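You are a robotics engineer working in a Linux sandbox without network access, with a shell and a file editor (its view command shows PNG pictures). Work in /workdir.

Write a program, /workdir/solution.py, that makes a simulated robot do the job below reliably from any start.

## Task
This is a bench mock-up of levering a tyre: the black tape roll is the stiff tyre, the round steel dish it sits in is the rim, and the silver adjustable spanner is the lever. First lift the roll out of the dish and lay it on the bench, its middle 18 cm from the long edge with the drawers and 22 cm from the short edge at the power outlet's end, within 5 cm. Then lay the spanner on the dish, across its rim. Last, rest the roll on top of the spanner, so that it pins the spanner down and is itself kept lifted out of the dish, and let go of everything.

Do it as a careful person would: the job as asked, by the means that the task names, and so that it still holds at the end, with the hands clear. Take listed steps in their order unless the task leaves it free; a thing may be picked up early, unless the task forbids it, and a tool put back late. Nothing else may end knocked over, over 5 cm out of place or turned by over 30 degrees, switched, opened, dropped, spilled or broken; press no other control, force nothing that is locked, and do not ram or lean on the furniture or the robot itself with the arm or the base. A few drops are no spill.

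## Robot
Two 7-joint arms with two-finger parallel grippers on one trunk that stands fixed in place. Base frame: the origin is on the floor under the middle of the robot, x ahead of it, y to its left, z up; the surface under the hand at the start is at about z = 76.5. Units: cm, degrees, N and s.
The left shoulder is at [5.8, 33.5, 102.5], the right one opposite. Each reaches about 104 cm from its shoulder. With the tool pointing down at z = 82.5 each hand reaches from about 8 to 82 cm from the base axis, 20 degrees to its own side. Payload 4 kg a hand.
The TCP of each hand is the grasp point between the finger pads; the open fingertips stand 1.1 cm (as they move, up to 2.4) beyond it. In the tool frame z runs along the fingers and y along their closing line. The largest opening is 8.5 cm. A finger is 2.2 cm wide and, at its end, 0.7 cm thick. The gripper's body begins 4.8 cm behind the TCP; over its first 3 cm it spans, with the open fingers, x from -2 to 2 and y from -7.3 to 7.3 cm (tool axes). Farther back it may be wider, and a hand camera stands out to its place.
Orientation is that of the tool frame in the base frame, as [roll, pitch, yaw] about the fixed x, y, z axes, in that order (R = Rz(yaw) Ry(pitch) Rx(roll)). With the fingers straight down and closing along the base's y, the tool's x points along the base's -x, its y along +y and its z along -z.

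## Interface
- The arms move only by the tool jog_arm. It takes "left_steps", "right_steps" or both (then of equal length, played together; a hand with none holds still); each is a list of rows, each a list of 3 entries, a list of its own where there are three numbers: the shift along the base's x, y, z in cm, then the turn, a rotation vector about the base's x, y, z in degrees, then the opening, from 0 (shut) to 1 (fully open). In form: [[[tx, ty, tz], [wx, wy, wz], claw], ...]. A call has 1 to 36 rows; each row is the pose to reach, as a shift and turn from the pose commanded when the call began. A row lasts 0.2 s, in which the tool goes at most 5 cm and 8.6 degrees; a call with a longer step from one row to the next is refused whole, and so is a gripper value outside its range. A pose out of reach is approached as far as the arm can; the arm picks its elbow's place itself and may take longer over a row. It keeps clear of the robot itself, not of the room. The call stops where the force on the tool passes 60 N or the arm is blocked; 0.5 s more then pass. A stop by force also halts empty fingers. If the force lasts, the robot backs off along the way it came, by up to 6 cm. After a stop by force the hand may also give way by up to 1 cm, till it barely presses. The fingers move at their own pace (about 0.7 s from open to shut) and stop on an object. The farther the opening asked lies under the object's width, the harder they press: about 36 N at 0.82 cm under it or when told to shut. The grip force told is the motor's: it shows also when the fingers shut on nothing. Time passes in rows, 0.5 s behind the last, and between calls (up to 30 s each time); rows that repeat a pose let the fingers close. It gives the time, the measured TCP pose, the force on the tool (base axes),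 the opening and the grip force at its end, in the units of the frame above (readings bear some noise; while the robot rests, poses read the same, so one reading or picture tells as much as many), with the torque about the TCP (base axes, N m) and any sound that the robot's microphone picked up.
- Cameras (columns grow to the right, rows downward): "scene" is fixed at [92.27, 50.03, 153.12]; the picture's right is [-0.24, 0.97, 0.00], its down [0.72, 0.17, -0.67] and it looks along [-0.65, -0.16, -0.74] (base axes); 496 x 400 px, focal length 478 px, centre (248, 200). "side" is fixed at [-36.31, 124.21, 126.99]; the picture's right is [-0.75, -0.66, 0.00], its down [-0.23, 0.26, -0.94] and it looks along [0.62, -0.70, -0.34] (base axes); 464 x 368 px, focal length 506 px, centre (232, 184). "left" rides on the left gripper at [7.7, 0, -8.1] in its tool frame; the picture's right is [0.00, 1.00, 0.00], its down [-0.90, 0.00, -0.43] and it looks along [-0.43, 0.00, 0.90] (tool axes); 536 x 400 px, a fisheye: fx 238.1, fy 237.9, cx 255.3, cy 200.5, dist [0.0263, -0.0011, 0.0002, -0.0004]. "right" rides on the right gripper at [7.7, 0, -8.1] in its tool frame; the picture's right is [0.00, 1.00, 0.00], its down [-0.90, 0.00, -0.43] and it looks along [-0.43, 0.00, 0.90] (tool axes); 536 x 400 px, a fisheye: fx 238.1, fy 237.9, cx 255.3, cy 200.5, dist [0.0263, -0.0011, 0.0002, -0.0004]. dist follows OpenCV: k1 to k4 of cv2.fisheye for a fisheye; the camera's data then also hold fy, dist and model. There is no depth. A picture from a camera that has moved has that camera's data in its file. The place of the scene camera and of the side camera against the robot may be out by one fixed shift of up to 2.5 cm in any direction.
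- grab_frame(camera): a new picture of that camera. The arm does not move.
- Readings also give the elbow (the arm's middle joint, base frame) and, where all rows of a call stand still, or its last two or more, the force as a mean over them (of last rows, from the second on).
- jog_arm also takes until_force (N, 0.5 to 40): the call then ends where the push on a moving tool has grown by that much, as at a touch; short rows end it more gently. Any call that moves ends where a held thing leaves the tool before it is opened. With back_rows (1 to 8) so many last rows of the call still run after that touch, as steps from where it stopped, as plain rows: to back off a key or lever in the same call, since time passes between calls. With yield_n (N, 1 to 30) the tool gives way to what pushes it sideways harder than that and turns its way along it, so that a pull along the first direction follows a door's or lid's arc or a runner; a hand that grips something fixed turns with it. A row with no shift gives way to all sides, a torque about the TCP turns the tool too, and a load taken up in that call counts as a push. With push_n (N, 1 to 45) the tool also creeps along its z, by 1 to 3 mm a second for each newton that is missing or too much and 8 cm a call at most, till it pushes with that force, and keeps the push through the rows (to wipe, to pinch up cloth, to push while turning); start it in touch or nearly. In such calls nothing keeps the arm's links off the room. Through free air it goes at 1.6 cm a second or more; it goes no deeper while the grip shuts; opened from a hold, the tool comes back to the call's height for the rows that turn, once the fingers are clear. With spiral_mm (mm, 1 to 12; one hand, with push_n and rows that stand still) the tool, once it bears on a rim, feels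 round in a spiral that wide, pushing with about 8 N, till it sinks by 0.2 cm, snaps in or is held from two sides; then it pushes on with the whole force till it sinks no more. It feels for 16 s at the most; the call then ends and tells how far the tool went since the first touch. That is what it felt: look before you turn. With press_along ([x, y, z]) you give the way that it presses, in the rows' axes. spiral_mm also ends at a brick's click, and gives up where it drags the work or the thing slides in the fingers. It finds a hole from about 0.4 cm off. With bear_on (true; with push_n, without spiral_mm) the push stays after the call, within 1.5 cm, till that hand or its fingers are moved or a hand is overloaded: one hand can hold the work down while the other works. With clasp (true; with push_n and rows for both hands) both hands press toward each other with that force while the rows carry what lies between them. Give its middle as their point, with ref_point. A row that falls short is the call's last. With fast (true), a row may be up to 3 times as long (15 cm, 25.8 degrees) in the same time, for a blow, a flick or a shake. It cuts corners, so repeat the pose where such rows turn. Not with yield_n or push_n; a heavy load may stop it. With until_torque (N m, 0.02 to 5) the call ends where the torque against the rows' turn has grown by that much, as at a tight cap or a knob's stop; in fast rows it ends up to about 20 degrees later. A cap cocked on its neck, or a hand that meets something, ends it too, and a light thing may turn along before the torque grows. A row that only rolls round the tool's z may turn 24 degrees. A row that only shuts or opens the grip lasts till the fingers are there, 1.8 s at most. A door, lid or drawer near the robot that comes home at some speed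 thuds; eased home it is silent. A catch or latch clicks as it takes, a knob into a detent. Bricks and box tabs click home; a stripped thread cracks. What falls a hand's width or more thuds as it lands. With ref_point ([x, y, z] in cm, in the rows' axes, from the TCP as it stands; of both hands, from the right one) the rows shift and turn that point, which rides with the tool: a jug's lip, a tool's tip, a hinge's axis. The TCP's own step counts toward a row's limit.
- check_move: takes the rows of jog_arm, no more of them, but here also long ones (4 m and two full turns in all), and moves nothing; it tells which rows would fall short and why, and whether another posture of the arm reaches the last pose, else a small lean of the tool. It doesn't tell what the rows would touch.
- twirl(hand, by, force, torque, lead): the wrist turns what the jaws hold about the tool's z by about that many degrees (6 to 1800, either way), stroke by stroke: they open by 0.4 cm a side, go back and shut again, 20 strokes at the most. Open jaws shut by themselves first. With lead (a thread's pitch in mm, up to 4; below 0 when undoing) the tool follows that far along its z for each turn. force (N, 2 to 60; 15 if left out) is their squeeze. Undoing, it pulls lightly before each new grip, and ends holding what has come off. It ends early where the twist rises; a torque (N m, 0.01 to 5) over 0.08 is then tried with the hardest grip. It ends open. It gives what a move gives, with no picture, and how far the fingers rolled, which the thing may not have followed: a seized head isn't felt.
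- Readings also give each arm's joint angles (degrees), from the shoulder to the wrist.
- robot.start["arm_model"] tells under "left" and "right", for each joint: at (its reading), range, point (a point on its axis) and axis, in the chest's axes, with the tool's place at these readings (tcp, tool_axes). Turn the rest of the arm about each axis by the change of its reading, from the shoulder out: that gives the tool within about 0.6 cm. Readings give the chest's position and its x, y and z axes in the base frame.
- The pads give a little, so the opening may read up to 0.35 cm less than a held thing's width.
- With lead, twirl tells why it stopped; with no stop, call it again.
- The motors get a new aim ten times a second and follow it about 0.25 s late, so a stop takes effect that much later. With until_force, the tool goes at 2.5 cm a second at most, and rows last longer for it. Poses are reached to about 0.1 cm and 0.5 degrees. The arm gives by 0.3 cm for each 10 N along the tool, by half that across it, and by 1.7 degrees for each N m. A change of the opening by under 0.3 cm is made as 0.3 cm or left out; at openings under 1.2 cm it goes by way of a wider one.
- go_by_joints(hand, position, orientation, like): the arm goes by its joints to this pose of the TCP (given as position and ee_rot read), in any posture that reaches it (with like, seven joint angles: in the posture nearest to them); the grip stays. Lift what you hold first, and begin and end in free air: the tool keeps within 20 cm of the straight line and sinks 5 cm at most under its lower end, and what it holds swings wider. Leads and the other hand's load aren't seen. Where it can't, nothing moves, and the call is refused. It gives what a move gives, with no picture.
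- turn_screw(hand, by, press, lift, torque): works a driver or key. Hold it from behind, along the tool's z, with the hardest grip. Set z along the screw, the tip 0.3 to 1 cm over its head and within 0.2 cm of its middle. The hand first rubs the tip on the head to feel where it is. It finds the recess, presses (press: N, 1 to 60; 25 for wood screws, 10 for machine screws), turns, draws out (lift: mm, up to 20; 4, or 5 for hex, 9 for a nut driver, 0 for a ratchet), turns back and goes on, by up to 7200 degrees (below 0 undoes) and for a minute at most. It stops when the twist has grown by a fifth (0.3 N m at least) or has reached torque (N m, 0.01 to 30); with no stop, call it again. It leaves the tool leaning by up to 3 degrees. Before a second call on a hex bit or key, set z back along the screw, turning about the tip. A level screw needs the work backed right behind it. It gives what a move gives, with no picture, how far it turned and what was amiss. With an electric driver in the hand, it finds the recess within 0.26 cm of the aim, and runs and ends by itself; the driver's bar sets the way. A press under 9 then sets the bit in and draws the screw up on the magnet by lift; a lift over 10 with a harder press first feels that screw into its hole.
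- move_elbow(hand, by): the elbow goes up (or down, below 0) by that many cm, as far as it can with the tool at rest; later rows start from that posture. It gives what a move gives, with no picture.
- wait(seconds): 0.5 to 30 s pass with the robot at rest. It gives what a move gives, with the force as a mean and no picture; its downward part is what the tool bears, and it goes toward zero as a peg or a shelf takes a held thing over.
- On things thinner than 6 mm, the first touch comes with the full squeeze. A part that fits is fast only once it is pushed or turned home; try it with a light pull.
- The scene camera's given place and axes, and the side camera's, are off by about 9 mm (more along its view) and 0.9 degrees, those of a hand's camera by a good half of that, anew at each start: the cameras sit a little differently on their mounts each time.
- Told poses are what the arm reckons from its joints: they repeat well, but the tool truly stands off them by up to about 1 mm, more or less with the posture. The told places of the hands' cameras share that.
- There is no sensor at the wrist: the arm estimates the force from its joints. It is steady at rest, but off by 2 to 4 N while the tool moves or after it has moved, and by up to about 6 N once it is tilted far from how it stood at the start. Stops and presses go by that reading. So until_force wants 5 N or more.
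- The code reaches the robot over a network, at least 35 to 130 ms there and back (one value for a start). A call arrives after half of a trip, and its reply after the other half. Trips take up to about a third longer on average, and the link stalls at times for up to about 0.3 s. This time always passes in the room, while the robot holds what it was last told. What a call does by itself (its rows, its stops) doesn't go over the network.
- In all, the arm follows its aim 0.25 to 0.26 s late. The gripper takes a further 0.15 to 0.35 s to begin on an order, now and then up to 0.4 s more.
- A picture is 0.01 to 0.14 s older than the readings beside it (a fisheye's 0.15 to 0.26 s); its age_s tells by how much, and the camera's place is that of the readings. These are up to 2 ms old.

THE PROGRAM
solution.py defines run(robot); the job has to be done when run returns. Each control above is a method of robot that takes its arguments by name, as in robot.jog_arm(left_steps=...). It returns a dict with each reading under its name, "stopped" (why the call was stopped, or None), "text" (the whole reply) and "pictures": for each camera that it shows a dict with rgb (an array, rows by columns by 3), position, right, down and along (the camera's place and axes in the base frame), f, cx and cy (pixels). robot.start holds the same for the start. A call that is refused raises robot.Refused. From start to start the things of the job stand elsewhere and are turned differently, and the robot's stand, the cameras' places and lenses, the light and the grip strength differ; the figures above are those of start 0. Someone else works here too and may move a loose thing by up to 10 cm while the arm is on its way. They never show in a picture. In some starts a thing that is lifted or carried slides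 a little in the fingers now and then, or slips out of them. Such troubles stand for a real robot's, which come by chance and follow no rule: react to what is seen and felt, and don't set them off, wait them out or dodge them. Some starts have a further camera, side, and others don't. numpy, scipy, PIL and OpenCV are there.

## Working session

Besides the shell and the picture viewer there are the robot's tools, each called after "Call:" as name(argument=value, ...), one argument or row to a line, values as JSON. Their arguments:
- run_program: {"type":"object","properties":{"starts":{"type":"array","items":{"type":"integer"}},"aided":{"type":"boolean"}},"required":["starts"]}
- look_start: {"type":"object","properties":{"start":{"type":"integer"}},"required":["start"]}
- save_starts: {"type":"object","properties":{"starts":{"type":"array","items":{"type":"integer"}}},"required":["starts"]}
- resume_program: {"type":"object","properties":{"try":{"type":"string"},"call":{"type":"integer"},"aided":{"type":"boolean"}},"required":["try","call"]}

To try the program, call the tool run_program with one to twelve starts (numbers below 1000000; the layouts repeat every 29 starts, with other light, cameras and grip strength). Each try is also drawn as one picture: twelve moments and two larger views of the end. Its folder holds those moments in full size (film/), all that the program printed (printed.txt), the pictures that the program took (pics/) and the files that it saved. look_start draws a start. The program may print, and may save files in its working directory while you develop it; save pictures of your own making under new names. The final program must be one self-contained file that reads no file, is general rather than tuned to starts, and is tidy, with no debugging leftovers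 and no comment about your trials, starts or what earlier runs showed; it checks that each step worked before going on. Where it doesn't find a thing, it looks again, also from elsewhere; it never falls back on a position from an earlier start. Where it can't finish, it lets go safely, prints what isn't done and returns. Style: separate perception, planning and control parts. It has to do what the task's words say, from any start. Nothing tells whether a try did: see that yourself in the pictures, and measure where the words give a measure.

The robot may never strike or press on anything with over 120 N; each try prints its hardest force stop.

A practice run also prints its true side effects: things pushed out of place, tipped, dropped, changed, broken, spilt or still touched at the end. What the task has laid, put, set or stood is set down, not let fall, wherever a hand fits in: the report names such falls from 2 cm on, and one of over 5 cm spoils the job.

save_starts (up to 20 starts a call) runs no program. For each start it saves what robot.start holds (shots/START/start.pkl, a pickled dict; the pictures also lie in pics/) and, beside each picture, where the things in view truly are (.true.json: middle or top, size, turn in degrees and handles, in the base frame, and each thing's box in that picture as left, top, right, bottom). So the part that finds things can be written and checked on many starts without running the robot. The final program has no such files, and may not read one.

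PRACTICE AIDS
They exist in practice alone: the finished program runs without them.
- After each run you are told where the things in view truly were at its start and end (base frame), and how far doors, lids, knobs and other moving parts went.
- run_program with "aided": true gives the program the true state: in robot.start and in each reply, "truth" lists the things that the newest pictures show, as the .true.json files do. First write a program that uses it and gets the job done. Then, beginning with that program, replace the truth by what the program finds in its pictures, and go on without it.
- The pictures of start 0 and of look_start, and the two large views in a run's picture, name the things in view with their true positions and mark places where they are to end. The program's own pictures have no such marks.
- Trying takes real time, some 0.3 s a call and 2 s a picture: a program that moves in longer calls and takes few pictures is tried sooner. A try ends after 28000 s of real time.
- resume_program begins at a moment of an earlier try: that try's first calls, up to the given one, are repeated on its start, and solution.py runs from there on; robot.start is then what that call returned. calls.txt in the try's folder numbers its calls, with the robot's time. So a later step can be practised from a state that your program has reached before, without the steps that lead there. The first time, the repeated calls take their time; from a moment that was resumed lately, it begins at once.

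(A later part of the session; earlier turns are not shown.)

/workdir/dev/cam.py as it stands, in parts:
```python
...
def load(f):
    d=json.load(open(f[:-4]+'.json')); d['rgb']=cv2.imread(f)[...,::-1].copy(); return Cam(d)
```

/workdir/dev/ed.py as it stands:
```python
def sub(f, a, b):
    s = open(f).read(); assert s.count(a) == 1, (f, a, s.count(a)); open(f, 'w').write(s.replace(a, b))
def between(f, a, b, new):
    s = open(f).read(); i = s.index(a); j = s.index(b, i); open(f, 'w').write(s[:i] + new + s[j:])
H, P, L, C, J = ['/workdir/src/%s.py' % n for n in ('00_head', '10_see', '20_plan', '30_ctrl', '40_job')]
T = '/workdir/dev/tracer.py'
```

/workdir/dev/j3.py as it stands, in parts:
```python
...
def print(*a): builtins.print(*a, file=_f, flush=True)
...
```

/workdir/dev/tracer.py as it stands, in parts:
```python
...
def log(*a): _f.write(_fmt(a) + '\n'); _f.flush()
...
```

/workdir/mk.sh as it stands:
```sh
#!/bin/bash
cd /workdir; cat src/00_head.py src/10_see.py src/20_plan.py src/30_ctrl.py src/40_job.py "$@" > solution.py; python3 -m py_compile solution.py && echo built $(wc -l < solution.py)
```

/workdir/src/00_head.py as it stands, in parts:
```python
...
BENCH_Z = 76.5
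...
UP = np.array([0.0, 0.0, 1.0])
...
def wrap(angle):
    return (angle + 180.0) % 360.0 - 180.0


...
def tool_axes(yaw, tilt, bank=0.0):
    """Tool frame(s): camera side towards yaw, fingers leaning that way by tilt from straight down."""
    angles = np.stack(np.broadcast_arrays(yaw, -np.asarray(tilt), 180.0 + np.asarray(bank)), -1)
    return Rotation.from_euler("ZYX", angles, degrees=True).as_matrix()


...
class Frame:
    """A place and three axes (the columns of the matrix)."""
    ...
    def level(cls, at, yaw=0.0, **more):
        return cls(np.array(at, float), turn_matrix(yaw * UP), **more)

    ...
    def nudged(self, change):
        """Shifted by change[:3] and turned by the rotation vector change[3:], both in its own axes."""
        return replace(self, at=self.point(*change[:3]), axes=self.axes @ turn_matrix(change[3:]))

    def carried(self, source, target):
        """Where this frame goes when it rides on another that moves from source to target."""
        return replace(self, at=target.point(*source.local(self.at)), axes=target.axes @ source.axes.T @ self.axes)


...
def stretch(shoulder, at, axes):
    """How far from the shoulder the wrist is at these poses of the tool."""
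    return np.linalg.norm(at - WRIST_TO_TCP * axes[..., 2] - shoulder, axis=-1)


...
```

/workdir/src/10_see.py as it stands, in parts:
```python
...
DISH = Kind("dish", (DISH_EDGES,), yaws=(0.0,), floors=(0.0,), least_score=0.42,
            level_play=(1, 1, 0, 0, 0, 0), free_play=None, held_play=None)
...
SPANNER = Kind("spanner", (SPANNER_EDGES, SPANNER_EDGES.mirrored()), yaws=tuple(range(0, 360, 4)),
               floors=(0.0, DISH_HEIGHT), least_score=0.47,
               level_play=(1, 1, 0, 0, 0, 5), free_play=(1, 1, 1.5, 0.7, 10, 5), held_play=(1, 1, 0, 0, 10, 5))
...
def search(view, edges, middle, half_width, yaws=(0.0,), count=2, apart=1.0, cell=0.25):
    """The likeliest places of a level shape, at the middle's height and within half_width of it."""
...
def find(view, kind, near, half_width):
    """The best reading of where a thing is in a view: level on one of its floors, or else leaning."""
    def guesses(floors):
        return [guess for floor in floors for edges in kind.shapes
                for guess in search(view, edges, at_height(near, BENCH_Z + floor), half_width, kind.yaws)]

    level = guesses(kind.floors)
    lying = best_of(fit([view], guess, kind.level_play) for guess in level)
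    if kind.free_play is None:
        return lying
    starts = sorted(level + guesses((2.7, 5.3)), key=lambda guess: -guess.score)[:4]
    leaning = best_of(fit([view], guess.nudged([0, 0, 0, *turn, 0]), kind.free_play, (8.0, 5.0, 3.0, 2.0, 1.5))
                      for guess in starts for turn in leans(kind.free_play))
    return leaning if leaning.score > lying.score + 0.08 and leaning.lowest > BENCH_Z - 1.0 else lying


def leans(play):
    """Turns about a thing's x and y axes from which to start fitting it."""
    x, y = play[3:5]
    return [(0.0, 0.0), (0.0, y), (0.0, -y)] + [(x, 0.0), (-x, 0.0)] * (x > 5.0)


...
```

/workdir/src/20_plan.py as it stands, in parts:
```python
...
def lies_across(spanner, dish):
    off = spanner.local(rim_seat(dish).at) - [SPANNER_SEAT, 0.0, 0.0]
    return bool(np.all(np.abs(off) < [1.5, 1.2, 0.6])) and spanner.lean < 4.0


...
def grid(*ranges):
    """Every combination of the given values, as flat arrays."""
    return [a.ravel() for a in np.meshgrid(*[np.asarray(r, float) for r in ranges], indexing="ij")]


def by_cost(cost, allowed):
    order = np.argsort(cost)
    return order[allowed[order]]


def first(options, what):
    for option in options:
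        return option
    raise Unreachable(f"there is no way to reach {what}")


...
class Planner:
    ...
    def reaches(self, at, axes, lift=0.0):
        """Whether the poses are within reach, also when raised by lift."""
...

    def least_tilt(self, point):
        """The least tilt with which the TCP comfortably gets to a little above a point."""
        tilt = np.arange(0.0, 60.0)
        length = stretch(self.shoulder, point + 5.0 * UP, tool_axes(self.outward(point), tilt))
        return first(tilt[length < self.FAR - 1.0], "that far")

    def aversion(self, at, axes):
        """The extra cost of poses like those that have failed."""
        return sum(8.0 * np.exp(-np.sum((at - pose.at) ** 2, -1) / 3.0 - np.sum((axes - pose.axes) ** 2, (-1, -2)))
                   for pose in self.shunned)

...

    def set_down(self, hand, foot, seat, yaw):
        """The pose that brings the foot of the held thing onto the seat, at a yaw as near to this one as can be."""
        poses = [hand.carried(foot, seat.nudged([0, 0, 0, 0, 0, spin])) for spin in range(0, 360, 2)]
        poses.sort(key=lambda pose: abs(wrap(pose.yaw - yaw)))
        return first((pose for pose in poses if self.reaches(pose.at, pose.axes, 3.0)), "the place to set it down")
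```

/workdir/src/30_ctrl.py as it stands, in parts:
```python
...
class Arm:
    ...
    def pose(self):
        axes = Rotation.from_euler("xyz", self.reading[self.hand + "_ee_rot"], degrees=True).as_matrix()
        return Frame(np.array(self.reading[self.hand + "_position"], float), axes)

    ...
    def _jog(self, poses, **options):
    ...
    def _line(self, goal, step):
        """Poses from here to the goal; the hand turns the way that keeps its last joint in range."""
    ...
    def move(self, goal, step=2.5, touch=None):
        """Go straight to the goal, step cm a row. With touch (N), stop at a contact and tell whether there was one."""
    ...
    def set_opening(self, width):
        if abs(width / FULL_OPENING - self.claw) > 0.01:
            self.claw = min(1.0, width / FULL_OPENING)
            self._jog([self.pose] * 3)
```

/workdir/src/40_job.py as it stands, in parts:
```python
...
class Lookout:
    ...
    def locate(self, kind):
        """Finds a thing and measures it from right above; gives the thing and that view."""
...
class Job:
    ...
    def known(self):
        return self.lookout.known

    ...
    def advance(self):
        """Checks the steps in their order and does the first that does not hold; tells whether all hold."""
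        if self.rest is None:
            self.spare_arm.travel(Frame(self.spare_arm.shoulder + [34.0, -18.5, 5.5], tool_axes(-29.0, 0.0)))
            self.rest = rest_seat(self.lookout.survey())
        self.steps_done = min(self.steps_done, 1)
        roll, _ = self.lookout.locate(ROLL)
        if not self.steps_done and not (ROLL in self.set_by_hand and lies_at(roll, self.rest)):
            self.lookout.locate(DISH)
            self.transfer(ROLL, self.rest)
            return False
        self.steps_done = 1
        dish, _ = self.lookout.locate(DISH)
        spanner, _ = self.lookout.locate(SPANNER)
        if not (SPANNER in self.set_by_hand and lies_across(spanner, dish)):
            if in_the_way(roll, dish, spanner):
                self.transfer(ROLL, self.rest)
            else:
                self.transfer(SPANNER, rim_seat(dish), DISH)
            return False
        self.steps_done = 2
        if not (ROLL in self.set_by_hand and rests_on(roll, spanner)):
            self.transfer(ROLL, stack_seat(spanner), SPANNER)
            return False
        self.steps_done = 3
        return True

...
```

```bash
cd /workdir && cat > dev/stat.py <<'EOF'
import re,glob,sys,numpy as np
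np.set_printoptions(precision=2,suppress=True,linewidth=200)
S={}
for d in sorted(glob.glob('/workdir/runs/%s*'%sys.argv[1])):
    for l in open(d+'/trace.txt'):
        m=re.search(r'<\[([^\]]*)\] y(\S+) l(\S+) s([\d.]+)',l); t=re.search(r'TRUE \[([^\]]*)\] y(\S+) t(\S+)',l)
        if not m or not t: continue
        w=l.split(); key=' '.join(w[1:3]) if w[0][0]=='t' else ('held '+('spanner' if float(re.search(r' w (\S+)',l)[1])>2.02 else 'roll')) if w[0]=='held' else ' '.join(w[:3])
        e=np.array(m[1].split(),float)-np.array(t[1].split(','),float); e[2]+={'roll':1.2,'spanner':.8,'dish':2.1}[key.split()[1]]
        S.setdefault(key,[]).append([*e,float(m[3])-float(t[3]),float(m[4])])
for k,v in sorted(S.items()):
    v=np.array(v); print('%-22s'%k,len(v),'min',v.min(0),'max',v.max(0))
EOF
python3 dev/stat.py 022; grep -h -A0 survey runs/022*/trace.txt | cut -c1-200; grep -h '^lower' runs/022*/trace.txt | sed 's/.*\]> \[/[/' | awk '{gsub(/[\[\]]/,""); printf "%s ", $3} END {print ""}'
```

```text
held roll              52 min [-0.21 -0.22 -0.14 -0.8   0.64] max [0.25 0.14 0.05 0.7  0.85]
held spanner           24 min [-0.39 -0.4  -0.09 -2.6   0.58] max [0.28 0.32 0.2  2.7  0.81]
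locate dish            50 min [-0.49 -0.3   0.    0.    0.34] max [0.4  0.46 0.   0.   0.83]
locate roll            88 min [-0.36 -0.42 -0.52 -1.6   0.65] max [0.75 0.41 0.94 1.6  0.85]
locate spanner         54 min [-0.26 -0.44 -0.23  0.    0.63] max [0.26 0.22 0.1  1.2  0.88]
still dish True        12 min [-0.3  -0.2   0.    0.    0.55] max [0.28 0.17 0.   0.   0.78]
still roll True        52 min [-0.2  -0.24 -0.1   0.    0.67] max [0.24 0.16 0.   0.   0.85]
still spanner False    2 min [3.22 4.65 0.   0.   0.25] max [3.96 6.78 0.   0.   0.26]
still spanner True     40 min [-0.28 -0.45 -0.77 -1.    0.49] max [0.22 0.32 0.24 3.3  0.85]
survey [ 0.1   0.01 -0.22  0.2   0.62  0.05] <[72.23  2.78 77.9 ] y0.0 l0.0 s0.56> corner <[ 26.26 -13.44  76.5 ] y-135.5 l0.0 s0.61> rest [ 54.57 -10.85  76.5 ]
--
survey [-0.09  0.07  0.47 -0.58  0.29  0.02] <[68.7  -0.83 77.9 ] y0.0 l0.0 s0.66> corner <[ 22.81 -16.93  76.5 ] y-135.1 l0.0 s0.68> rest [ 51.1  -14.16  76.5 ]
--
survey [ 0.2  -0.14 -0.31 -0.22 -0.21 -0.02] <[68.58 -0.79 77.9 ] y0.0 l0.0 s0.70> corner <[ 22.87 -17.09  76.5 ] y-135.1 l0.0 s0.67> rest [ 51.16 -14.28  76.5 ]
--
survey [ 0.29  0.51  0.26 -0.35  0.07  0.03] <[65.12 -4.21 77.9 ] y0.0 l0.0 s0.73> corner <[ 19.38 -20.33  76.5 ] y-135.2 l0.0 s0.68> rest [ 47.68 -17.61  76.5 ]
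--
survey [ 0.03 -0.47  0.19 -0.13 -0.12 -0.01] <[72.09 -4.3  77.9 ] y0.0 l0.0 s0.59> corner <[ 26.3  -20.37  76.5 ] y-135.4 l0.0 s0.57> rest [ 54.6  -17.73  76.5 ]
--
survey [ 0.11 -0.4  -0.47 -0.63  0.86  0.09] <[72.26 -4.31 77.9 ] y0.0 l0.0 s0.58> corner <[ 26.3  -20.35  76.5 ] y-135.3 l0.0 s0.69> rest [ 54.6  -17.68  76.5 ]
--
survey [ 0.08  0.05 -0.34 -0.09 -0.17 -0.  ] <[68.78 -0.6  77.9 ] y0.0 l0.0 s0.74> corner <[ 23.18 -17.02  76.5 ] y-134.9 l0.0 s0.68> rest [ 51.46 -14.14  76.5 ]
--
survey [-0.32  0.   -0.22 -0.96  0.14 -0.01] <[72.26  2.86 77.9 ] y0.0 l0.0 s0.67> corner <[ 26.52 -13.32  76.5 ] y-135.0 l0.0 s0.69> rest [ 54.8  -10.46  76.5 ]
--
survey [-0.17  0.15  0.52  0.61  0.24  0.02] <[68.51 -0.89 77.9 ] y0.0 l0.0 s0.64> corner <[ 22.78 -17.11  76.5 ] y-135.2 l0.0 s0.74> rest [ 51.07 -14.38  76.5 ]
--
survey [ 0.04 -0.32 -0.38 -0.34  0.27  0.02] <[64.95  2.94 77.9 ] y0.0 l0.0 s0.52> corner <[ 19.11 -13.11  76.5 ] y-135.2 l0.0 s0.65> rest [ 47.4  -10.37  76.5 ]
--
survey [-0.38  0.27  1.02 -0.12  0.23  0.02] <[68.57 -0.64 77.9 ] y0.0 l0.0 s0.63> corner <[ 22.56 -16.6   76.5 ] y-135.5 l0.0 s0.65> rest [ 50.87 -14.03  76.5 ]
--
survey [-0.3   0.4  -0.32  0.18 -0.04 -0.01] <[43.87 42.84 77.9 ] y0.0 l0.0 s0.70> corner <[22.92 -0.83 76.5 ] y-90.2 l0.0 s0.69> rest [40.98 21.12 76.5 ]
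-0.04 -0.12 -0.14 0.02 -0.07 0.03 -0.03 -0.06 -0.01 0.02 0.04 0.03 -0.1 -0.17 -0.09 -0.02 -0.11 -0.04 -0.07 -0.06 -0.06 -0.04 -0.09 -0.03 -0.01 -0.12 -0. -0.06 -0.13 -0.03 0.02 -0.03 -0.01 -0.04 -0.07 -0.02 
```

```bash
cd /workdir/dev && python3 - <<'EOF'
from ed import *
between(L, '    def least_tilt(', '    def aversion(', '''    def least_tilt(self, point):
        """The least tilt with which a thing can be set down at a point, also after it has swung in the fingers."""
        tilt = np.arange(0.0, 60.0)
        length = stretch(self.shoulder, point + 5.0 * UP, tool_axes(self.outward(point), tilt - 8.0))
        return first(tilt[length < self.FAR - 0.5], "that far")

''')
between(L, '    def set_down(', '# =====', '''    def set_down(self, hand, foot, seat, yaw):
        """The pose that brings the foot of the held thing onto the seat, as near to this yaw and as level as can be."""
        spin, askew = grid(np.arange(0, 360, 2), (0, 2, 4, 6))
        outward = Frame.level(seat.at, self.outward(seat.at))
        poses = [hand.carried(foot, seat.nudged([0, 0, 0, 0, 0, s]).carried(outward, outward.nudged([0, 0, 0, 0, -a, 0])))
                 for s, a in zip(spin, askew)]
        cost = np.abs(wrap(np.array([pose.yaw for pose in poses]) - yaw)) + 12.0 * askew
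        allowed = np.array([self.reaches(pose.at, pose.axes, 3.0) for pose in poses])
        return poses[first(by_cost(cost, allowed), "the place to set it down")]


''') if False else None
s = open(L).read(); i = s.index('    def set_down(')
open(L, 'w').write(s[:i] + '''    def set_down(self, hand, foot, seat, yaw):
        """The pose that brings the foot of the held thing onto the seat, at a yaw as near to this one as can be."""
        poses = [hand.carried(foot, seat.nudged([0, 0, 0, 0, 0, spin])) for spin in range(0, 360, 2)]
        poses.sort(key=lambda pose: abs(wrap(pose.yaw - yaw)))
        return first((pose for pose in poses if self.reaches(pose.at, pose.axes, 3.0)), "the place to set it down")


''')
between(P, '    return leaning if leaning.score', 'def leans(', '''    if leaning.lean < 2.5 and np.linalg.norm(leaning.at - lying.at) < 0.9:
        return replace(lying, score=max(lying.score, leaning.score))
    return leaning if leaning.score > lying.score + 0.08 and leaning.lowest > BENCH_Z - 1.0 else lying


''')
sub(J, '''        dish, _ = self.lookout.locate(DISH)
        spanner, _ = self.lookout.locate(SPANNER)
        if not (SPANNER in self.set_by_hand and lies_across(spanner, dish)):
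''', '''        spanner, _ = self.lookout.locate(SPANNER)
        if not (SPANNER in self.set_by_hand and lies_across(spanner, self.known[DISH])):
            dish, _ = self.lookout.locate(DISH)
''')
EOF
cat > /workdir/dev/hook.py <<'EOF'

def _hook(job):
    """Forced drop: PLAN = (nth transfer, which carry in it, share of the way, extra pitch)."""
    count = {'transfer': 0, 'carry': 0, 'done': False}
    plan = PLANS[tuple(np.round(job.arm.reading['left_position'], 0))] if isinstance(PLANS, dict) else PLANS
    transfer, carry_to = job.transfer, job.carry_to
    def t(*a):
        count['transfer'] += 1; count['carry'] = 0; return transfer(*a)
    def c(pose, step):
        count['carry'] += 1
        for p in plan:
            if (count['transfer'], count['carry']) == p[:2]:
                line = job.arm._line(pose, 0.3); left = np.array([np.linalg.norm(q.at - pose.at) for q in line])
                job.arm.move(line[np.argmin(np.abs(left - p[2]))], step)
                job.arm.set_opening(job.arm.opening + 0.5); job.arm.claw = 0.0
                job.arm._jog([job.arm.pose] * 4); log('FORCED DROP', p, job.arm.pose, job.arm.opening)
        return carry_to(pose, step)
    job.transfer, job.carry_to = t, c
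EOF
cd /workdir; for s in 1 2 4 5 6 8 9 10 11 13 14 16; do python3 -c "
import pickle;s=pickle.load(open('shots/$s/start.pkl','rb'));print($s,s['left_position'],s['right_position'])"; done
```

```text
1 [47.66, 26.08, 106.29] [52.31, -14.71, 99.7]
2 [47.61, 26.28, 105.08] [45.01, -9.28, 105.78]
4 [48.65, 39.55, 99.38] [43.97, -13.4, 105.45]
5 [49.31, 22.73, 106.61] [51.15, -18.44, 100.42]
6 [48.79, 23.86, 102.54] [45.42, -7.08, 104.66]
8 [49.61, 22.09, 105.45] [50.2, -20.87, 99.13]
9 [50.55, 55.65, 98.49] [37.13, 6.25, 107.87]
10 [45.53, 29.71, 109.14] [53.24, -10.98, 99.25]
11 [49.88, 21.63, 101.4] [44.62, -10.71, 108.3]
13 [49.19, 23.01, 104.31] [50.2, -20.84, 101.32]
14 [53.16, 24.63, 100.68] [49.79, -21.77, 98.5]
16 [42.54, 17.37, 109.26] [42.58, -17.29, 107.03]
```

```bash
cd /workdir; cat > dev/mkplan.py <<'EOF'
import sys,pickle,numpy as np
P=eval(sys.argv[1]); out={}
for s,p in P.items():
    st=pickle.load(open(f'/workdir/shots/{s}/start.pkl','rb')); out[tuple(float(x) for x in np.round(st['left_position'],0))]=p
assert len(out)==len(P)
open('/workdir/dev/plans.py','w').write('\nPLANS = %r\n'%out)
EOF
python3 dev/mkplan.py "{1:[(1,1,1.5)],2:[(1,2,19)],4:[(1,2,16)],5:[(1,2,13)],6:[(1,2,10.5)],8:[(2,2,3)],9:[(2,2,5.5)],10:[(2,2,7.5)],11:[(2,2,15)],13:[(3,2,12)],14:[(3,2,7)],16:[(3,2,2.5)]}"; ./mk.sh dev/tracer.py dev/hook.py dev/plans.py
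```

```text
built 1248
```

Call:
run_program(
  starts=[1,2,4,5,6,8,9,10,11,13,14,16],
  aided=true,
)

```text
start 1: the program ran to its end; ended at 268 s after 138 calls; force stops 0; side effects: none; picture: runs/023_start1/film.png
truly, at the start (base frame, cm): gaffer tape roll middle [72.1, 2.8, 79.1], turned -135.0 degrees; workbench front top [84.8, 26.9, 76.5], turned -135.0 degrees; adjustable spanner middle [80.7, 24.6, 77.3], turned -34.0 degrees; steel parts dish middle [72.1, 2.8, 78.6], turned -135.0 degrees; right bench drawer middle [57.2, -3.9, 65.5], slid to 0.0 (shut 0.0, open 32.0); battery charger middle [78.5, -34.6, 81.8], turned -135.0 degrees; flat washer middle [87.0, -16.9, 76.6], turned -135.0 degrees; medium lag bolt middle [88.2, 0.5, 77.3], turned -135.0 degrees; flat washer middle [90.6, -14.5, 76.6], turned -135.0 degrees
truly, at the end (base frame, cm): gaffer tape roll middle [72.1, 2.7, 83.0], turned -128.0 degrees; workbench front top [84.8, 26.9, 76.5], turned -135.0 degrees; adjustable spanner middle [71.7, 2.9, 81.4], turned -25.0 degrees; steel parts dish middle [72.2, 2.9, 78.6], turned -135.0 degrees; medium lag bolt middle [88.2, 0.5, 77.3], turned -135.0 degrees; short lag bolt middle [92.4, -1.6, 77.3], turned -135.0 degrees; flat washer middle [87.0, -16.9, 76.6], turned -135.0 degrees; right bench drawer middle [57.2, -3.9, 65.5], slid to 0.0 (shut 0.0, open 32.0); flat washer middle [93.0, -10.9, 76.6], turned -135.0 degrees; flat washer middle [90.6, -14.5, 76.6], turned -135.0 degrees; battery charger plug middle [76.6, -53.9, 82.9], turned -135.0 degrees; impact socket middle [106.8, 3.6, 78.4], turned -135.0 degrees; middle bench drawer middle [86.7, 25.7, 65.5], slid to 0.0 (shut 0.0, open 32.0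)
truly, parts that move: right bench drawer slides from 0 (shut) to 320 (open) mm: 0 at the start, 0 to 0 on the way, 0 at the end; middle bench drawer slides from 0 (shut) to 320 (open) mm: 0 at the start, 0 to 0 on the way, 0 at the end; grey thermometer trigger slides from 0 (shut) to 7 (open) mm: -0 at the start, -0 to -0 on the way, -0 at the end
Setback: the fingers lost what they held.
Done.

start 2: the program ran to its end; ended at 263 s after 142 calls; force stops 0; side effects: none; picture: runs/023_start2/film.png
truly, at the start (base frame, cm): gaffer tape roll middle [68.6, -0.7, 79.1], turned -135.0 degrees; workbench front top [81.3, 23.4, 76.5], turned -135.0 degrees; adjustable spanner middle [79.0, 27.4, 77.3], turned -51.0 degrees; steel parts dish middle [68.6, -0.7, 78.6], turned -135.0 degrees; right bench drawer middle [53.7, -7.4, 65.5], slid to 0.0 (shut 0.0, open 32.0)
truly, at the end (base frame, cm): gaffer tape roll middle [68.5, -0.8, 83.0], turned -135.0 degrees; workbench front top [81.3, 23.4, 76.5], turned -135.0 degrees; adjustable spanner middle [68.1, -0.7, 81.4], turned -28.0 degrees; steel parts dish middle [68.6, -0.9, 78.6], turned -135.0 degrees; medium lag bolt middle [84.7, -3.0, 77.3], turned -135.0 degrees; short lag bolt middle [88.9, -5.2, 77.3], turned -135.0 degrees; flat washer middle [83.5, -20.4, 76.6], turned -135.0 degrees; flat washer middle [89.5, -14.5, 76.6], turned -135.0 degrees; flat washer middle [87.0, -18.0, 76.6], turned -135.0 degrees; battery charger plug middle [73.1, -57.5, 82.9], turned -135.0 degrees; impact socket middle [103.2, 0.0, 78.4], turned -135.0 degrees; battery charger cord middle [72.7, -52.1, 77.3]
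truly, parts that move: right bench drawer slides from 0 (shut) to 320 (open) mm: 0 at the start, 0 to 0 on the way, 0 at the end; middle bench drawer slides from 0 (shut) to 320 (open) mm: 0 at the start, 0 to 0 on the way, 0 at the end; grey thermometer trigger slides from 0 (shut) to 7 (open) mm: -0 at the start, -0 to -0 on the way, -0 at the end; left bench drawer slides from 0 (shut) to 320 (open) mm: 0 at the start, 0 to 0 on the way, 0 at the end; grey thermometer unit key slides from 0 (shut) to 2 (open) mm: -0 at the start, -0 to -0 on the way, -0 at the end
Setback: the fingers lost what they held.
Done.

start 4: the program ran to its end; ended at 270 s after 140 calls; force stops 0; side effects: none; picture: runs/023_start4/film.png
truly, at the start (base frame, cm): gaffer tape roll middle [72.1, 2.8, 79.1], turned -135.0 degrees; workbench front top [84.8, 26.9, 76.5], turned -135.0 degrees; adjustable spanner middle [92.8, 38.3, 77.3], turned -179.0 degrees; steel parts dish middle [72.1, 2.8, 78.6], turned -135.0 degrees; right bench drawer middle [57.2, -3.9, 65.5], slid to 0.0 (shut 0.0, open 32.0)
truly, at the end (base frame, cm): gaffer tape roll middle [72.1, 3.1, 83.0], turned -93.0 degrees; workbench front top [84.8, 26.9, 76.5], turned -135.0 degrees; adjustable spanner middle [72.4, 2.8, 81.4], turned 154.0 degrees; steel parts dish middle [72.1, 2.8, 78.6], turned -135.0 degrees; medium lag bolt middle [88.2, 0.5, 77.3], turned -135.0 degrees; short lag bolt middle [92.4, -1.6, 77.3], turned -135.0 degrees; flat washer middle [87.0, -16.9, 76.6], turned -135.0 degrees; flat washer middle [93.0, -10.9, 76.6], turned -135.0 degrees; flat washer middle [90.6, -14.5, 76.6], turned -135.0 degrees; right bench drawer middle [57.2, -3.9, 65.5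], slid to 0.0 (shut 0.0, open 32.0); battery charger plug middle [76.6, -53.9, 82.9], turned -135.0 degrees; impact socket middle [106.8, 3.6, 78.4], turned -135.0 degrees; middle bench drawer middle [86.7, 25.7, 65.5], slid to 0.0 (shut 0.0, open 32.0)
truly, parts that move: right bench drawer slides from 0 (shut) to 320 (open) mm: 0 at the start, 0 to 0 on the way, 0 at the end; middle bench drawer slides from 0 (shut) to 320 (open) mm: 0 at the start, 0 to 0 on the way, 0 at the end; grey thermometer trigger slides from 0 (shut) to 7 (open) mm: -0 at the start, -0 to -0 on the way, -0 at the end; grey thermometer unit key slides from 0 (shut) to 2 (open) mm: -0 at the start, -0 to -0 on the way, -0 at the end; left bench drawer slides from 0 (shut) to 320 (open) mm: 0 at the start, 0 to 0 on the way, 0 at the end
Setback: the fingers lost what they held.
Done.

start 5: the program ran to its end; ended at 260 s after 138 calls; force stops 0; side effects: none; picture: runs/023_start5/film.png
truly, at the start (base frame, cm): gaffer tape roll middle [68.6, -0.7, 79.1], turned -135.0 degrees; workbench front top [81.3, 23.4, 76.5], turned -135.0 degrees; adjustable spanner middle [85.8, 26.4, 77.3], turned 141.0 degrees; steel parts dish middle [68.6, -0.7, 78.6], turned -135.0 degrees; right bench drawer middle [53.7, -7.4, 65.5], slid to 0.0 (shut 0.0, open 32.0); battery charger middle [75.0, -38.2, 81.8], turned -135.0 degrees; flat washer middle [83.5, -20.4, 76.6], turned -135.0 degrees; medium lag bolt middle [84.7, -3.0, 77.3], turned -135.0 degrees; flat washer middle [87.0, -18.0, 76.6], turned -135.0 degrees
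truly, at the end (base frame, cm): gaffer tape roll middle [69.0, -0.5, 83.0], turned -149.0 degrees; workbench front top [81.3, 23.4, 76.5], turned -135.0 degrees; adjustable spanner middle [69.2, -0.8, 81.4], turned 150.0 degrees; steel parts dish middle [68.6, -0.7, 78.6], turned -135.0 degrees; medium lag bolt middle [84.7, -3.0, 77.3], turned -135.0 degrees; short lag bolt middle [88.9, -5.2, 77.3], turned -135.0 degrees; flat washer middle [83.5, -20.4, 76.6], turned -135.0 degrees; flat washer middle [89.5, -14.5, 76.6], turned -135.0 degrees; flat washer middle [87.0, -18.0, 76.6], turned -135.0 degrees; right bench drawer middle [53.7, -7.4, 65.5], slid to 0.0 (shut 0.0, open 32.0); battery charger plug middle [73.1, -57.5, 82.9], turned -135.0 degrees; impact socket middle [103.2, 0.0, 78.4], turned -135.0 degrees; middle bench drawer middle [83.2, 22.2, 65.5], slid to 0.0 (shut 0.0, open 32.0); grey thermometer trigger middle [101.5, 16.9, 78.6], slid to -0.0 (shut 0.0, open 0.7); battery charger cord middle [72.7, -52.1, 77.3]
truly, parts that move: right bench drawer slides from 0 (shut) to 320 (open) mm: 0 at the start, 0 to 0 on the way, 0 at the end; middle bench drawer slides from 0 (shut) to 320 (open) mm: 0 at the start, 0 to 0 on the way, 0 at the end; grey thermometer trigger slides from 0 (shut) to 7 (open) mm: -0 at the start, -0 to -0 on the way, -0 at the end
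Setback: the fingers lost what they held.
Done.

start 6: the program ran to its end; ended at 223 s after 117 calls; force stops 0; side effects: none; picture: runs/023_start6/film.png
truly, at the start (base frame, cm): gaffer tape roll middle [65.1, 2.8, 79.1], turned -135.0 degrees; workbench front top [77.8, 26.9, 76.5], turned -135.0 degrees; adjustable spanner middle [78.2, 27.3, 77.3], turned 45.0 degrees; steel parts dish middle [65.1, 2.8, 78.6], turned -135.0 degrees; right bench drawer middle [50.1, -3.9, 65.5], slid to 0.0 (shut 0.0, open 32.0); medium lag bolt middle [81.1, 0.5, 77.3], turned -135.0 degrees
truly, at the end (base frame, cm): gaffer tape roll middle [65.1, 2.8, 83.0], turned -133.0 degrees; workbench front top [77.8, 26.9, 76.5], turned -135.0 degrees; adjustable spanner middle [64.7, 2.9, 81.4], turned -27.0 degrees; steel parts dish middle [65.1, 2.8, 78.6], turned -135.0 degrees; medium lag bolt middle [81.1, 0.5, 77.3], turned -135.0 degrees; short lag bolt middle [85.3, -1.6, 77.3], turned -135.0 degrees; right bench drawer middle [50.1, -3.9, 65.5], slid to 0.0 (shut 0.0, open 32.0); flat washer middle [80.0, -16.9, 76.6], turned -135.0 degrees; flat washer middle [85.9, -11.0, 76.6], turned -135.0 degrees; battery charger plug middle [69.5, -54.0, 82.9], turned -135.0 degrees; flat washer middle [83.5, -14.5, 76.6], turned -135.0 degrees; battery charger cord middle [69.1, -48.6, 77.3]; impact socket middle [99.7, 3.5, 78.4], turned -135.0 degrees; middle bench drawer middle [79.7, 25.7, 65.5], slid to 0.0 (shut 0.0, open 32.0)
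truly, parts that move: right bench drawer slides from 0 (shut) to 320 (open) mm: 0 at the start, 0 to 0 on the way, 0 at the end; middle bench drawer slides from 0 (shut) to 320 (open) mm: 0 at the start, 0 to 0 on the way, 0 at the end; grey thermometer trigger slides from 0 (shut) to 7 (open) mm: -0 at the start, -0 to -0 on the way, -0 at the end
Done.

start 8: the program ran to its end; ended at 401 s after 240 calls; force stops 0; side effects: none; picture: runs/023_start8/film.png
truly, at the start (base frame, cm): gaffer tape roll middle [68.6, -0.7, 79.1], turned -135.0 degrees; workbench front top [81.3, 23.4, 76.5], turned -135.0 degrees; adjustable spanner middle [66.9, 16.4, 77.3], turned -129.0 degrees; steel parts dish middle [68.6, -0.7, 78.6], turned -135.0 degrees; battery charger middle [75.0, -38.2, 81.8], turned -135.0 degrees; right bench drawer middle [53.7, -7.4, 65.5], slid to 0.0 (shut 0.0, open 32.0); flat washer middle [83.5, -20.4, 76.6], turned -135.0 degrees; flat washer middle [87.0, -18.0, 76.6], turned -135.0 degrees; medium lag bolt middle [84.7, -3.0, 77.3], turned -135.0 degrees; battery charger cord middle [72.7, -52.1, 77.3]
truly, at the end (base frame, cm): gaffer tape roll middle [51.1, -14.1, 77.7], turned -144.0 degrees; workbench front top [81.3, 23.4, 76.5], turned -135.0 degrees; adjustable spanner middle [69.7, 2.9, 77.3], turned -174.0 degrees; steel parts dish middle [70.2, -4.6, 78.6], turned -120.0 degrees; medium lag bolt middle [84.7, -3.0, 77.3], turned -135.0 degrees; short lag bolt middle [88.9, -5.2, 77.3], turned -135.0 degrees; flat washer middle [89.5, -14.5, 76.6], turned -135.0 degrees; flat washer middle [83.5, -20.4, 76.6], turned -135.0 degrees; flat washer middle [87.0, -18.0, 76.6], turned -135.0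 degrees; battery charger plug middle [73.1, -57.5, 82.9], turned -135.0 degrees; grey thermometer trigger middle [101.5, 16.9, 78.6], slid to -0.0 (shut 0.0, open 0.7); impact socket middle [103.2, 0.0, 78.4], turned -135.0 degrees; infrared thermometer middle [101.3, 15.0, 78.6], turned 135.0 degrees
truly, parts that move: right bench drawer slides from 0 (shut) to 320 (open) mm: 0 at the start, 0 to 0 on the way, 0 at the end; middle bench drawer slides from 0 (shut) to 320 (open) mm: 0 at the start, 0 to 0 on the way, 0 at the end; grey thermometer trigger slides from 0 (shut) to 7 (open) mm: -0 at the start, -0 to -0 on the way, -0 at the end
Setback: the fingers lost what they held.
Setback: there is no way to reach the spanner.
Setback: there is no way to reach the spanner.
Setback: there is no way to reach the spanner.
Setback: there is no way to reach the spanner.
Setback: there is no way to reach the spanner.
Setback: there is no way to reach the spanner.
Setback: there is no way to reach the spanner.
Setback: there is no way to reach the spanner.
Setback: there is no way to reach the spanner.
Setback: there is no way to reach the spanner.
Setback: there is no way to reach the spanner.
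Setback: there is no way to reach the spanner.
Setback: there is no way to reach the spanner.
Setback: there is no way to reach the spanner.
Not done: lay the spanner across the dish; rest the roll on the spanner.

start 9: the program ran to its end; ended at 273 s after 142 calls; force stops 0; side effects: none; picture: runs/023_start9/film.png
truly, at the start (base frame, cm): gaffer tape roll middle [44.0, 43.0, 79.1], turned -90.0 degrees; workbench front top [36.0, 69.0, 76.5], turned -90.0 degrees; adjustable spanner middle [26.3, 52.4, 77.3], turned 81.0 degrees; steel parts dish middle [44.0, 43.0, 78.6], turned -90.0 degrees; medium lag bolt middle [57.0, 52.7, 77.3], turned -90.0 degrees; short lag bolt middle [61.5, 54.2, 77.3], turned -90.0 degrees; flat washer middle [68.5, 48.0, 76.6], turned -90.0 degrees; impact socket middle [68.0, 68.0, 78.4], turned -90.0 degrees; grey thermometer trigger middle [54.9, 78.7, 78.6], slid to -0.0 (shut 0.0, open 0.7); flat washer middle [69.3, 43.8, 76.6], turned -90.0 degrees; infrared thermometer middle [56.1, 77.2, 78.6], turned 180.0 degrees; impact socket middle [66.5, 74.0, 78.5], turned -90.0 degrees; flat washer middle [68.5, 39.6, 76.6], turned -90.0 degrees; wood chip middle [74.0, 66.5, 76.6], turned 53.0 degrees; middle bench drawer middle [38.2, 69.5, 65.5], slid to 0.0 (shut 0.0, open 32.0); battery pack middle [83.9, 44.2, 78.9], turned 70.0 degrees
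truly, at the end (base frame, cm): gaffer tape roll middle [44.0, 42.6, 83.0], turned -92.0 degrees; workbench front top [36.0, 69.0, 76.5], turned -90.0 degrees; adjustable spanner middle [43.7, 42.7, 81.4], turned 13.0 degrees; steel parts dish middle [44.1, 42.9, 78.6], turned -90.0 degrees; medium lag bolt middle [57.0, 52.7, 77.3], turned -90.0 degrees; short lag bolt middle [61.5, 54.2, 77.3], turned -90.0 degrees; flat washer middle [68.5, 39.6, 76.6], turned -90.0 degrees; flat washer middle [68.5, 48.0, 76.6], turned -90.0 degrees; flat washer middle [69.3, 43.8, 76.6], turned -90.0 degrees; impact socket middle [68.0, 68.0, 78.4], turned -90.0 degrees
truly, parts that move: grey thermometer trigger slides from 0 (shut) to 7 (open) mm: -0 at the start, -0 to -0 on the way, -0 at the end; middle bench drawer slides from 0 (shut) to 320 (open) mm: 0 at the start, 0 to 0 on the way, 0 at the end; right bench drawer slides from 0 (shut) to 320 (open) mm: 0 at the start, 0 to 0 on the way, 0 at the end
Setback: the fingers lost what they held.
Done.

start 10: the program ran to its end; ended at 296 s after 156 calls; force stops 0; side effects: none; picture: runs/023_start10/film.png
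truly, at the start (base frame, cm): gaffer tape roll middle [68.6, -0.7, 79.1], turned -135.0 degrees; workbench front top [81.3, 23.4, 76.5], turned -135.0 degrees; adjustable spanner middle [72.8, 27.0, 77.3], turned -128.0 degrees; steel parts dish middle [68.6, -0.7, 78.6], turned -135.0 degrees; right bench drawer middle [53.7, -7.4, 65.5], slid to 0.0 (shut 0.0, open 32.0); medium lag bolt middle [84.7, -3.0, 77.3], turned -135.0 degrees; flat washer middle [83.5, -20.4, 76.6], turned -135.0 degrees; battery charger middle [75.0, -38.2, 81.8], turned -135.0 degrees; flat washer middle [87.0, -18.0, 76.6], turned -135.0 degrees; short lag bolt middle [88.9, -5.2, 77.3], turned -135.0 degrees; flat washer middle [89.5, -14.5, 76.6], turned -135.0 degrees
truly, at the end (base frame, cm): gaffer tape roll middle [68.6, -1.0, 83.0], turned -131.0 degrees; workbench front top [81.3, 23.4, 76.5], turned -135.0 degrees; adjustable spanner middle [68.9, -1.1, 81.1], turned 153.0 degrees; steel parts dish middle [68.5, -0.9, 78.6], turned -134.0 degrees; medium lag bolt middle [84.7, -3.0, 77.3], turned -135.0 degrees; short lag bolt middle [88.9, -5.2, 77.3], turned -135.0 degrees; flat washer middle [83.5, -20.4, 76.6], turned -135.0 degrees; flat washer middle [89.5, -14.5, 76.6], turned -135.0 degrees; flat washer middle [87.0, -18.0, 76.6], turned -135.0 degrees; right bench drawer middle [53.7, -7.4, 65.5], slid to 0.0 (shut 0.0, open 32.0); battery charger plug middle [73.1, -57.5, 82.9], turned -135.0 degrees; impact socket middle [103.2, 0.0, 78.4], turned -135.0 degrees; middle bench drawer middle [83.2, 22.2, 65.5], slid to 0.0 (shut 0.0, open 32.0); battery charger cord middle [72.7, -52.1, 77.3]
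truly, parts that move: right bench drawer slides from 0 (shut) to 320 (open) mm: 0 at the start, 0 to 0 on the way, 0 at the end; middle bench drawer slides from 0 (shut) to 320 (open) mm: 0 at the start, 0 to 0 on the way, 0 at the end; grey thermometer trigger slides from 0 (shut) to 7 (open) mm: -0 at the start, -0 to -0 on the way, -0 at the end; left bench drawer slides from 0 (shut) to 320 (open) mm: 0 at the start, 0 to 0 on the way, 0 at the end
Setback: the fingers lost what they held.
Done.

start 11: the program ran to its end; ended at 263 s after 145 calls; force stops 0; side effects: none; picture: runs/023_start11/film.png
truly, at the start (base frame, cm): gaffer tape roll middle [68.6, -0.7, 79.1], turned -135.0 degrees; workbench front top [81.3, 23.4, 76.5], turned -135.0 degrees; adjustable spanner middle [78.8, 23.4, 77.3], turned -35.0 degrees; steel parts dish middle [68.6, -0.7, 78.6], turned -135.0 degrees; right bench drawer middle [53.7, -7.4, 65.5], slid to 0.0 (shut 0.0, open 32.0)
truly, at the end (base frame, cm): gaffer tape roll middle [68.6, -0.7, 83.0], turned -131.0 degrees; workbench front top [81.3, 23.4, 76.5], turned -135.0 degrees; adjustable spanner middle [68.3, -0.6, 81.4], turned -28.0 degrees; steel parts dish middle [68.6, -0.7, 78.6], turned -135.0 degrees; medium lag bolt middle [84.7, -3.0, 77.3], turned -135.0 degrees; short lag bolt middle [88.9, -5.2, 77.3], turned -135.0 degrees; flat washer middle [83.5, -20.4, 76.6], turned -135.0 degrees; flat washer middle [89.5, -14.5, 76.6], turned -135.0 degrees; flat washer middle [87.0, -18.0, 76.6], turned -135.0 degrees; battery charger plug middle [73.1, -57.5, 82.9], turned -135.0 degrees; impact socket middle [103.2, 0.0, 78.4], turned -135.0 degrees; battery charger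 cord middle [72.7, -52.1, 77.3]
truly, parts that move: right bench drawer slides from 0 (shut) to 320 (open) mm: 0 at the start, 0 to 0 on the way, 0 at the end; middle bench drawer slides from 0 (shut) to 320 (open) mm: 0 at the start, 0 to 0 on the way, 0 at the end; grey thermometer trigger slides from 0 (shut) to 7 (open) mm: -0 at the start, -0 to -0 on the way, -0 at the end
Setback: the fingers lost what they held.
Done.

start 13: the program ran to its end; ended at 471 s after 252 calls; force stops 0; side effects: parts dish was pushed out of place; picture: runs/023_start13/film.png
truly, at the start (base frame, cm): gaffer tape roll middle [65.1, -4.2, 79.1], turned -135.0 degrees; workbench front top [77.8, 19.8, 76.5], turned -135.0 degrees; adjustable spanner middle [75.6, 28.8, 77.3], turned -159.0 degrees; steel parts dish middle [65.1, -4.2, 78.6], turned -135.0 degrees; battery charger middle [71.4, -41.7, 81.8], turned -135.0 degrees; right bench drawer middle [50.1, -10.9, 65.5], slid to 0.0 (shut 0.0, open 32.0); flat washer middle [80.0, -24.0, 76.6], turned -135.0 degrees; medium lag bolt middle [81.1, -6.5, 77.3], turned -135.0 degrees; flat washer middle [83.5, -21.6, 76.6], turned -135.0 degrees; short lag bolt middle [85.3, -8.7, 77.3], turned -135.0 degrees; flat washer middle [85.9, -18.0, 76.6], turned -135.0 degrees
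truly, at the end (base frame, cm): gaffer tape roll middle [66.0, -17.0, 83.0], turned -146.0 degrees; workbench front top [77.8, 19.8, 76.5], turned -135.0 degrees; adjustable spanner middle [66.3, -17.3, 81.4], turned 140.0 degrees; steel parts dish middle [65.8, -17.2, 78.6], turned -93.0 degrees; medium lag bolt middle [81.1, -6.5, 77.3], turned -135.0 degrees; flat washer middle [80.0, -24.0, 76.6], turned -135.0 degrees; short lag bolt middle [85.3, -8.7, 77.3], turned -135.0 degrees; flat washer middle [83.5, -21.6, 76.6], turned -135.0 degrees; flat washer middle [85.9, -18.0, 76.6], turned -135.0 degrees; battery charger middle [71.4, -41.7, 81.8], turned -135.0 degrees; battery charger plug middle [69.5, -61.0, 82.9], turned -135.0 degrees; battery pack middle [94.2, -31.6, 78.9], turned 25.0 degrees; battery charger cord middle [69.1, -55.6, 77.3]; impact socket middle [99.7, -3.5, 78.4], turned -135.0 degrees
truly, parts that move: right bench drawer slides from 0 (shut) to 320 (open) mm: 0 at the start, 0 to 0 on the way, 0 at the end; middle bench drawer slides from 0 (shut) to 320 (open) mm: 0 at the start, 0 to 0 on the way, 0 at the end; grey thermometer trigger slides from 0 (shut) to 7 (open) mm: -0 at the start, -0 to -0 on the way, -0 at the end; left bench drawer slides from 0 (shut) to 320 (open) mm: 0 at the start, 0 to 0 on the way, 0 at the end
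Setback: the arm stopped in row 6 (left hand): the held thing left the tool.
Setback: the arm stopped in row 5 (left hand): the held thing left the tool.
Setback: the arm stopped in row 5 (left hand): the held thing left the tool.
Setback: the dish is no longer where it was.
Setback: the dish is no longer where it was.
Done.

start 14: the program ran to its end; ended at 554 s after 290 calls; force stops 0; side effects: parts dish was pushed out of place; picture: runs/023_start14/film.png
truly, at the start (base frame, cm): gaffer tape roll middle [72.1, -4.2, 79.1], turned -135.0 degrees; workbench front top [84.8, 19.8, 76.5], turned -135.0 degrees; adjustable spanner middle [83.6, 12.4, 77.3], turned 60.0 degrees; steel parts dish middle [72.1, -4.2, 78.6], turned -135.0 degrees; right bench drawer middle [57.2, -10.9, 65.5], slid to 0.0 (shut 0.0, open 32.0); battery charger middle [78.5, -41.7, 81.8], turned -135.0 degrees; flat washer middle [87.0, -24.0, 76.6], turned -135.0 degrees
truly, at the end (base frame, cm): gaffer tape roll middle [66.9, -4.9, 83.0], turned -127.0 degrees; workbench front top [84.8, 19.8, 76.5], turned -135.0 degrees; adjustable spanner middle [66.7, -4.5, 81.1], turned -31.0 degrees; steel parts dish middle [67.0, -4.8, 78.6], turned -97.0 degrees; medium lag bolt middle [88.2, -6.5, 77.3], turned -135.0 degrees; short lag bolt middle [92.4, -8.7, 77.3], turned -135.0 degrees; flat washer middle [87.0, -24.0, 76.6], turned -135.0 degrees; flat washer middle [90.6, -21.5, 76.6], turned -135.0 degrees; flat washer middle [93.0, -18.0, 76.6], turned -135.0 degrees; battery charger plug middle [76.6, -61.0, 82.9], turned -135.0 degrees
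truly, parts that move: right bench drawer slides from 0 (shut) to 320 (open) mm: 0 at the start, 0 to 0 on the way, 0 at the end; middle bench drawer slides from 0 (shut) to 320 (open) mm: 0 at the start, 0 to 0 on the way, 0 at the end; grey thermometer trigger slides from 0 (shut) to 7 (open) mm: -0 at the start, -0 to -0 on the way, -0 at the end
Setback: the arm stopped in row 6 (left hand): the held thing left the tool.
Setback: the fingers lost what they held.
Setback: the fingers met something on their way to the spanner.
Setback: the arm stopped in row 5 (left hand): the held thing left the tool.
Done.

start 16: the program ran to its end; ended at 396 s after 201 calls; force stops 0; side effects: none; picture: runs/023_start16/film.png
truly, at the start (base frame, cm): gaffer tape roll middle [72.1, -4.2, 79.1], turned -135.0 degrees; workbench front top [84.8, 19.8, 76.5], turned -135.0 degrees; adjustable spanner middle [93.3, 27.9, 77.3], turned 129.0 degrees; steel parts dish middle [72.1, -4.2, 78.6], turned -135.0 degrees; right bench drawer middle [57.2, -10.9, 65.5], slid to 0.0 (shut 0.0, open 32.0)
truly, at the end (base frame, cm): gaffer tape roll middle [71.8, -4.3, 83.0], turned -160.0 degrees; workbench front top [84.8, 19.8, 76.5], turned -135.0 degrees; adjustable spanner middle [72.3, -4.6, 81.1], turned 150.0 degrees; steel parts dish middle [72.1, -4.4, 78.6], turned -135.0 degrees; medium lag bolt middle [88.2, -6.5, 77.3], turned -135.0 degrees; short lag bolt middle [92.4, -8.7, 77.3], turned -135.0 degrees; flat washer middle [87.0, -24.0, 76.6], turned -135.0 degrees; flat washer middle [93.0, -18.0, 76.6], turned -135.0 degrees; flat washer middle [90.6, -21.5, 76.6], turned -135.0 degrees; right bench drawer middle [57.2, -10.9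, 65.5], slid to 0.0 (shut 0.0, open 32.0); impact socket middle [106.8, -3.5, 78.4], turned -135.0 degrees; middle bench drawer middle [86.7, 18.6, 65.5], slid to 0.0 (shut 0.0, open 32.0); battery charger plug middle [76.6, -61.0, 82.9], turned -135.0 degrees
truly, parts that move: right bench drawer slides from 0 (shut) to 320 (open) mm: 0 at the start, 0 to 0 on the way, 0 at the end; middle bench drawer slides from 0 (shut) to 320 (open) mm: 0 at the start, 0 to 0 on the way, 0 at the end; grey thermometer trigger slides from 0 (shut) to 7 (open) mm: -0 at the start, -0 to -0 on the way, -0 at the end; left bench drawer slides from 0 (shut) to 320 (open) mm: 0 at the start, 0 to 0 on the way, 0 at the end
Setback: the arm stopped in row 23 (left hand): the held thing left the tool.
Setback: the fingers lost what they held.
Done.
```

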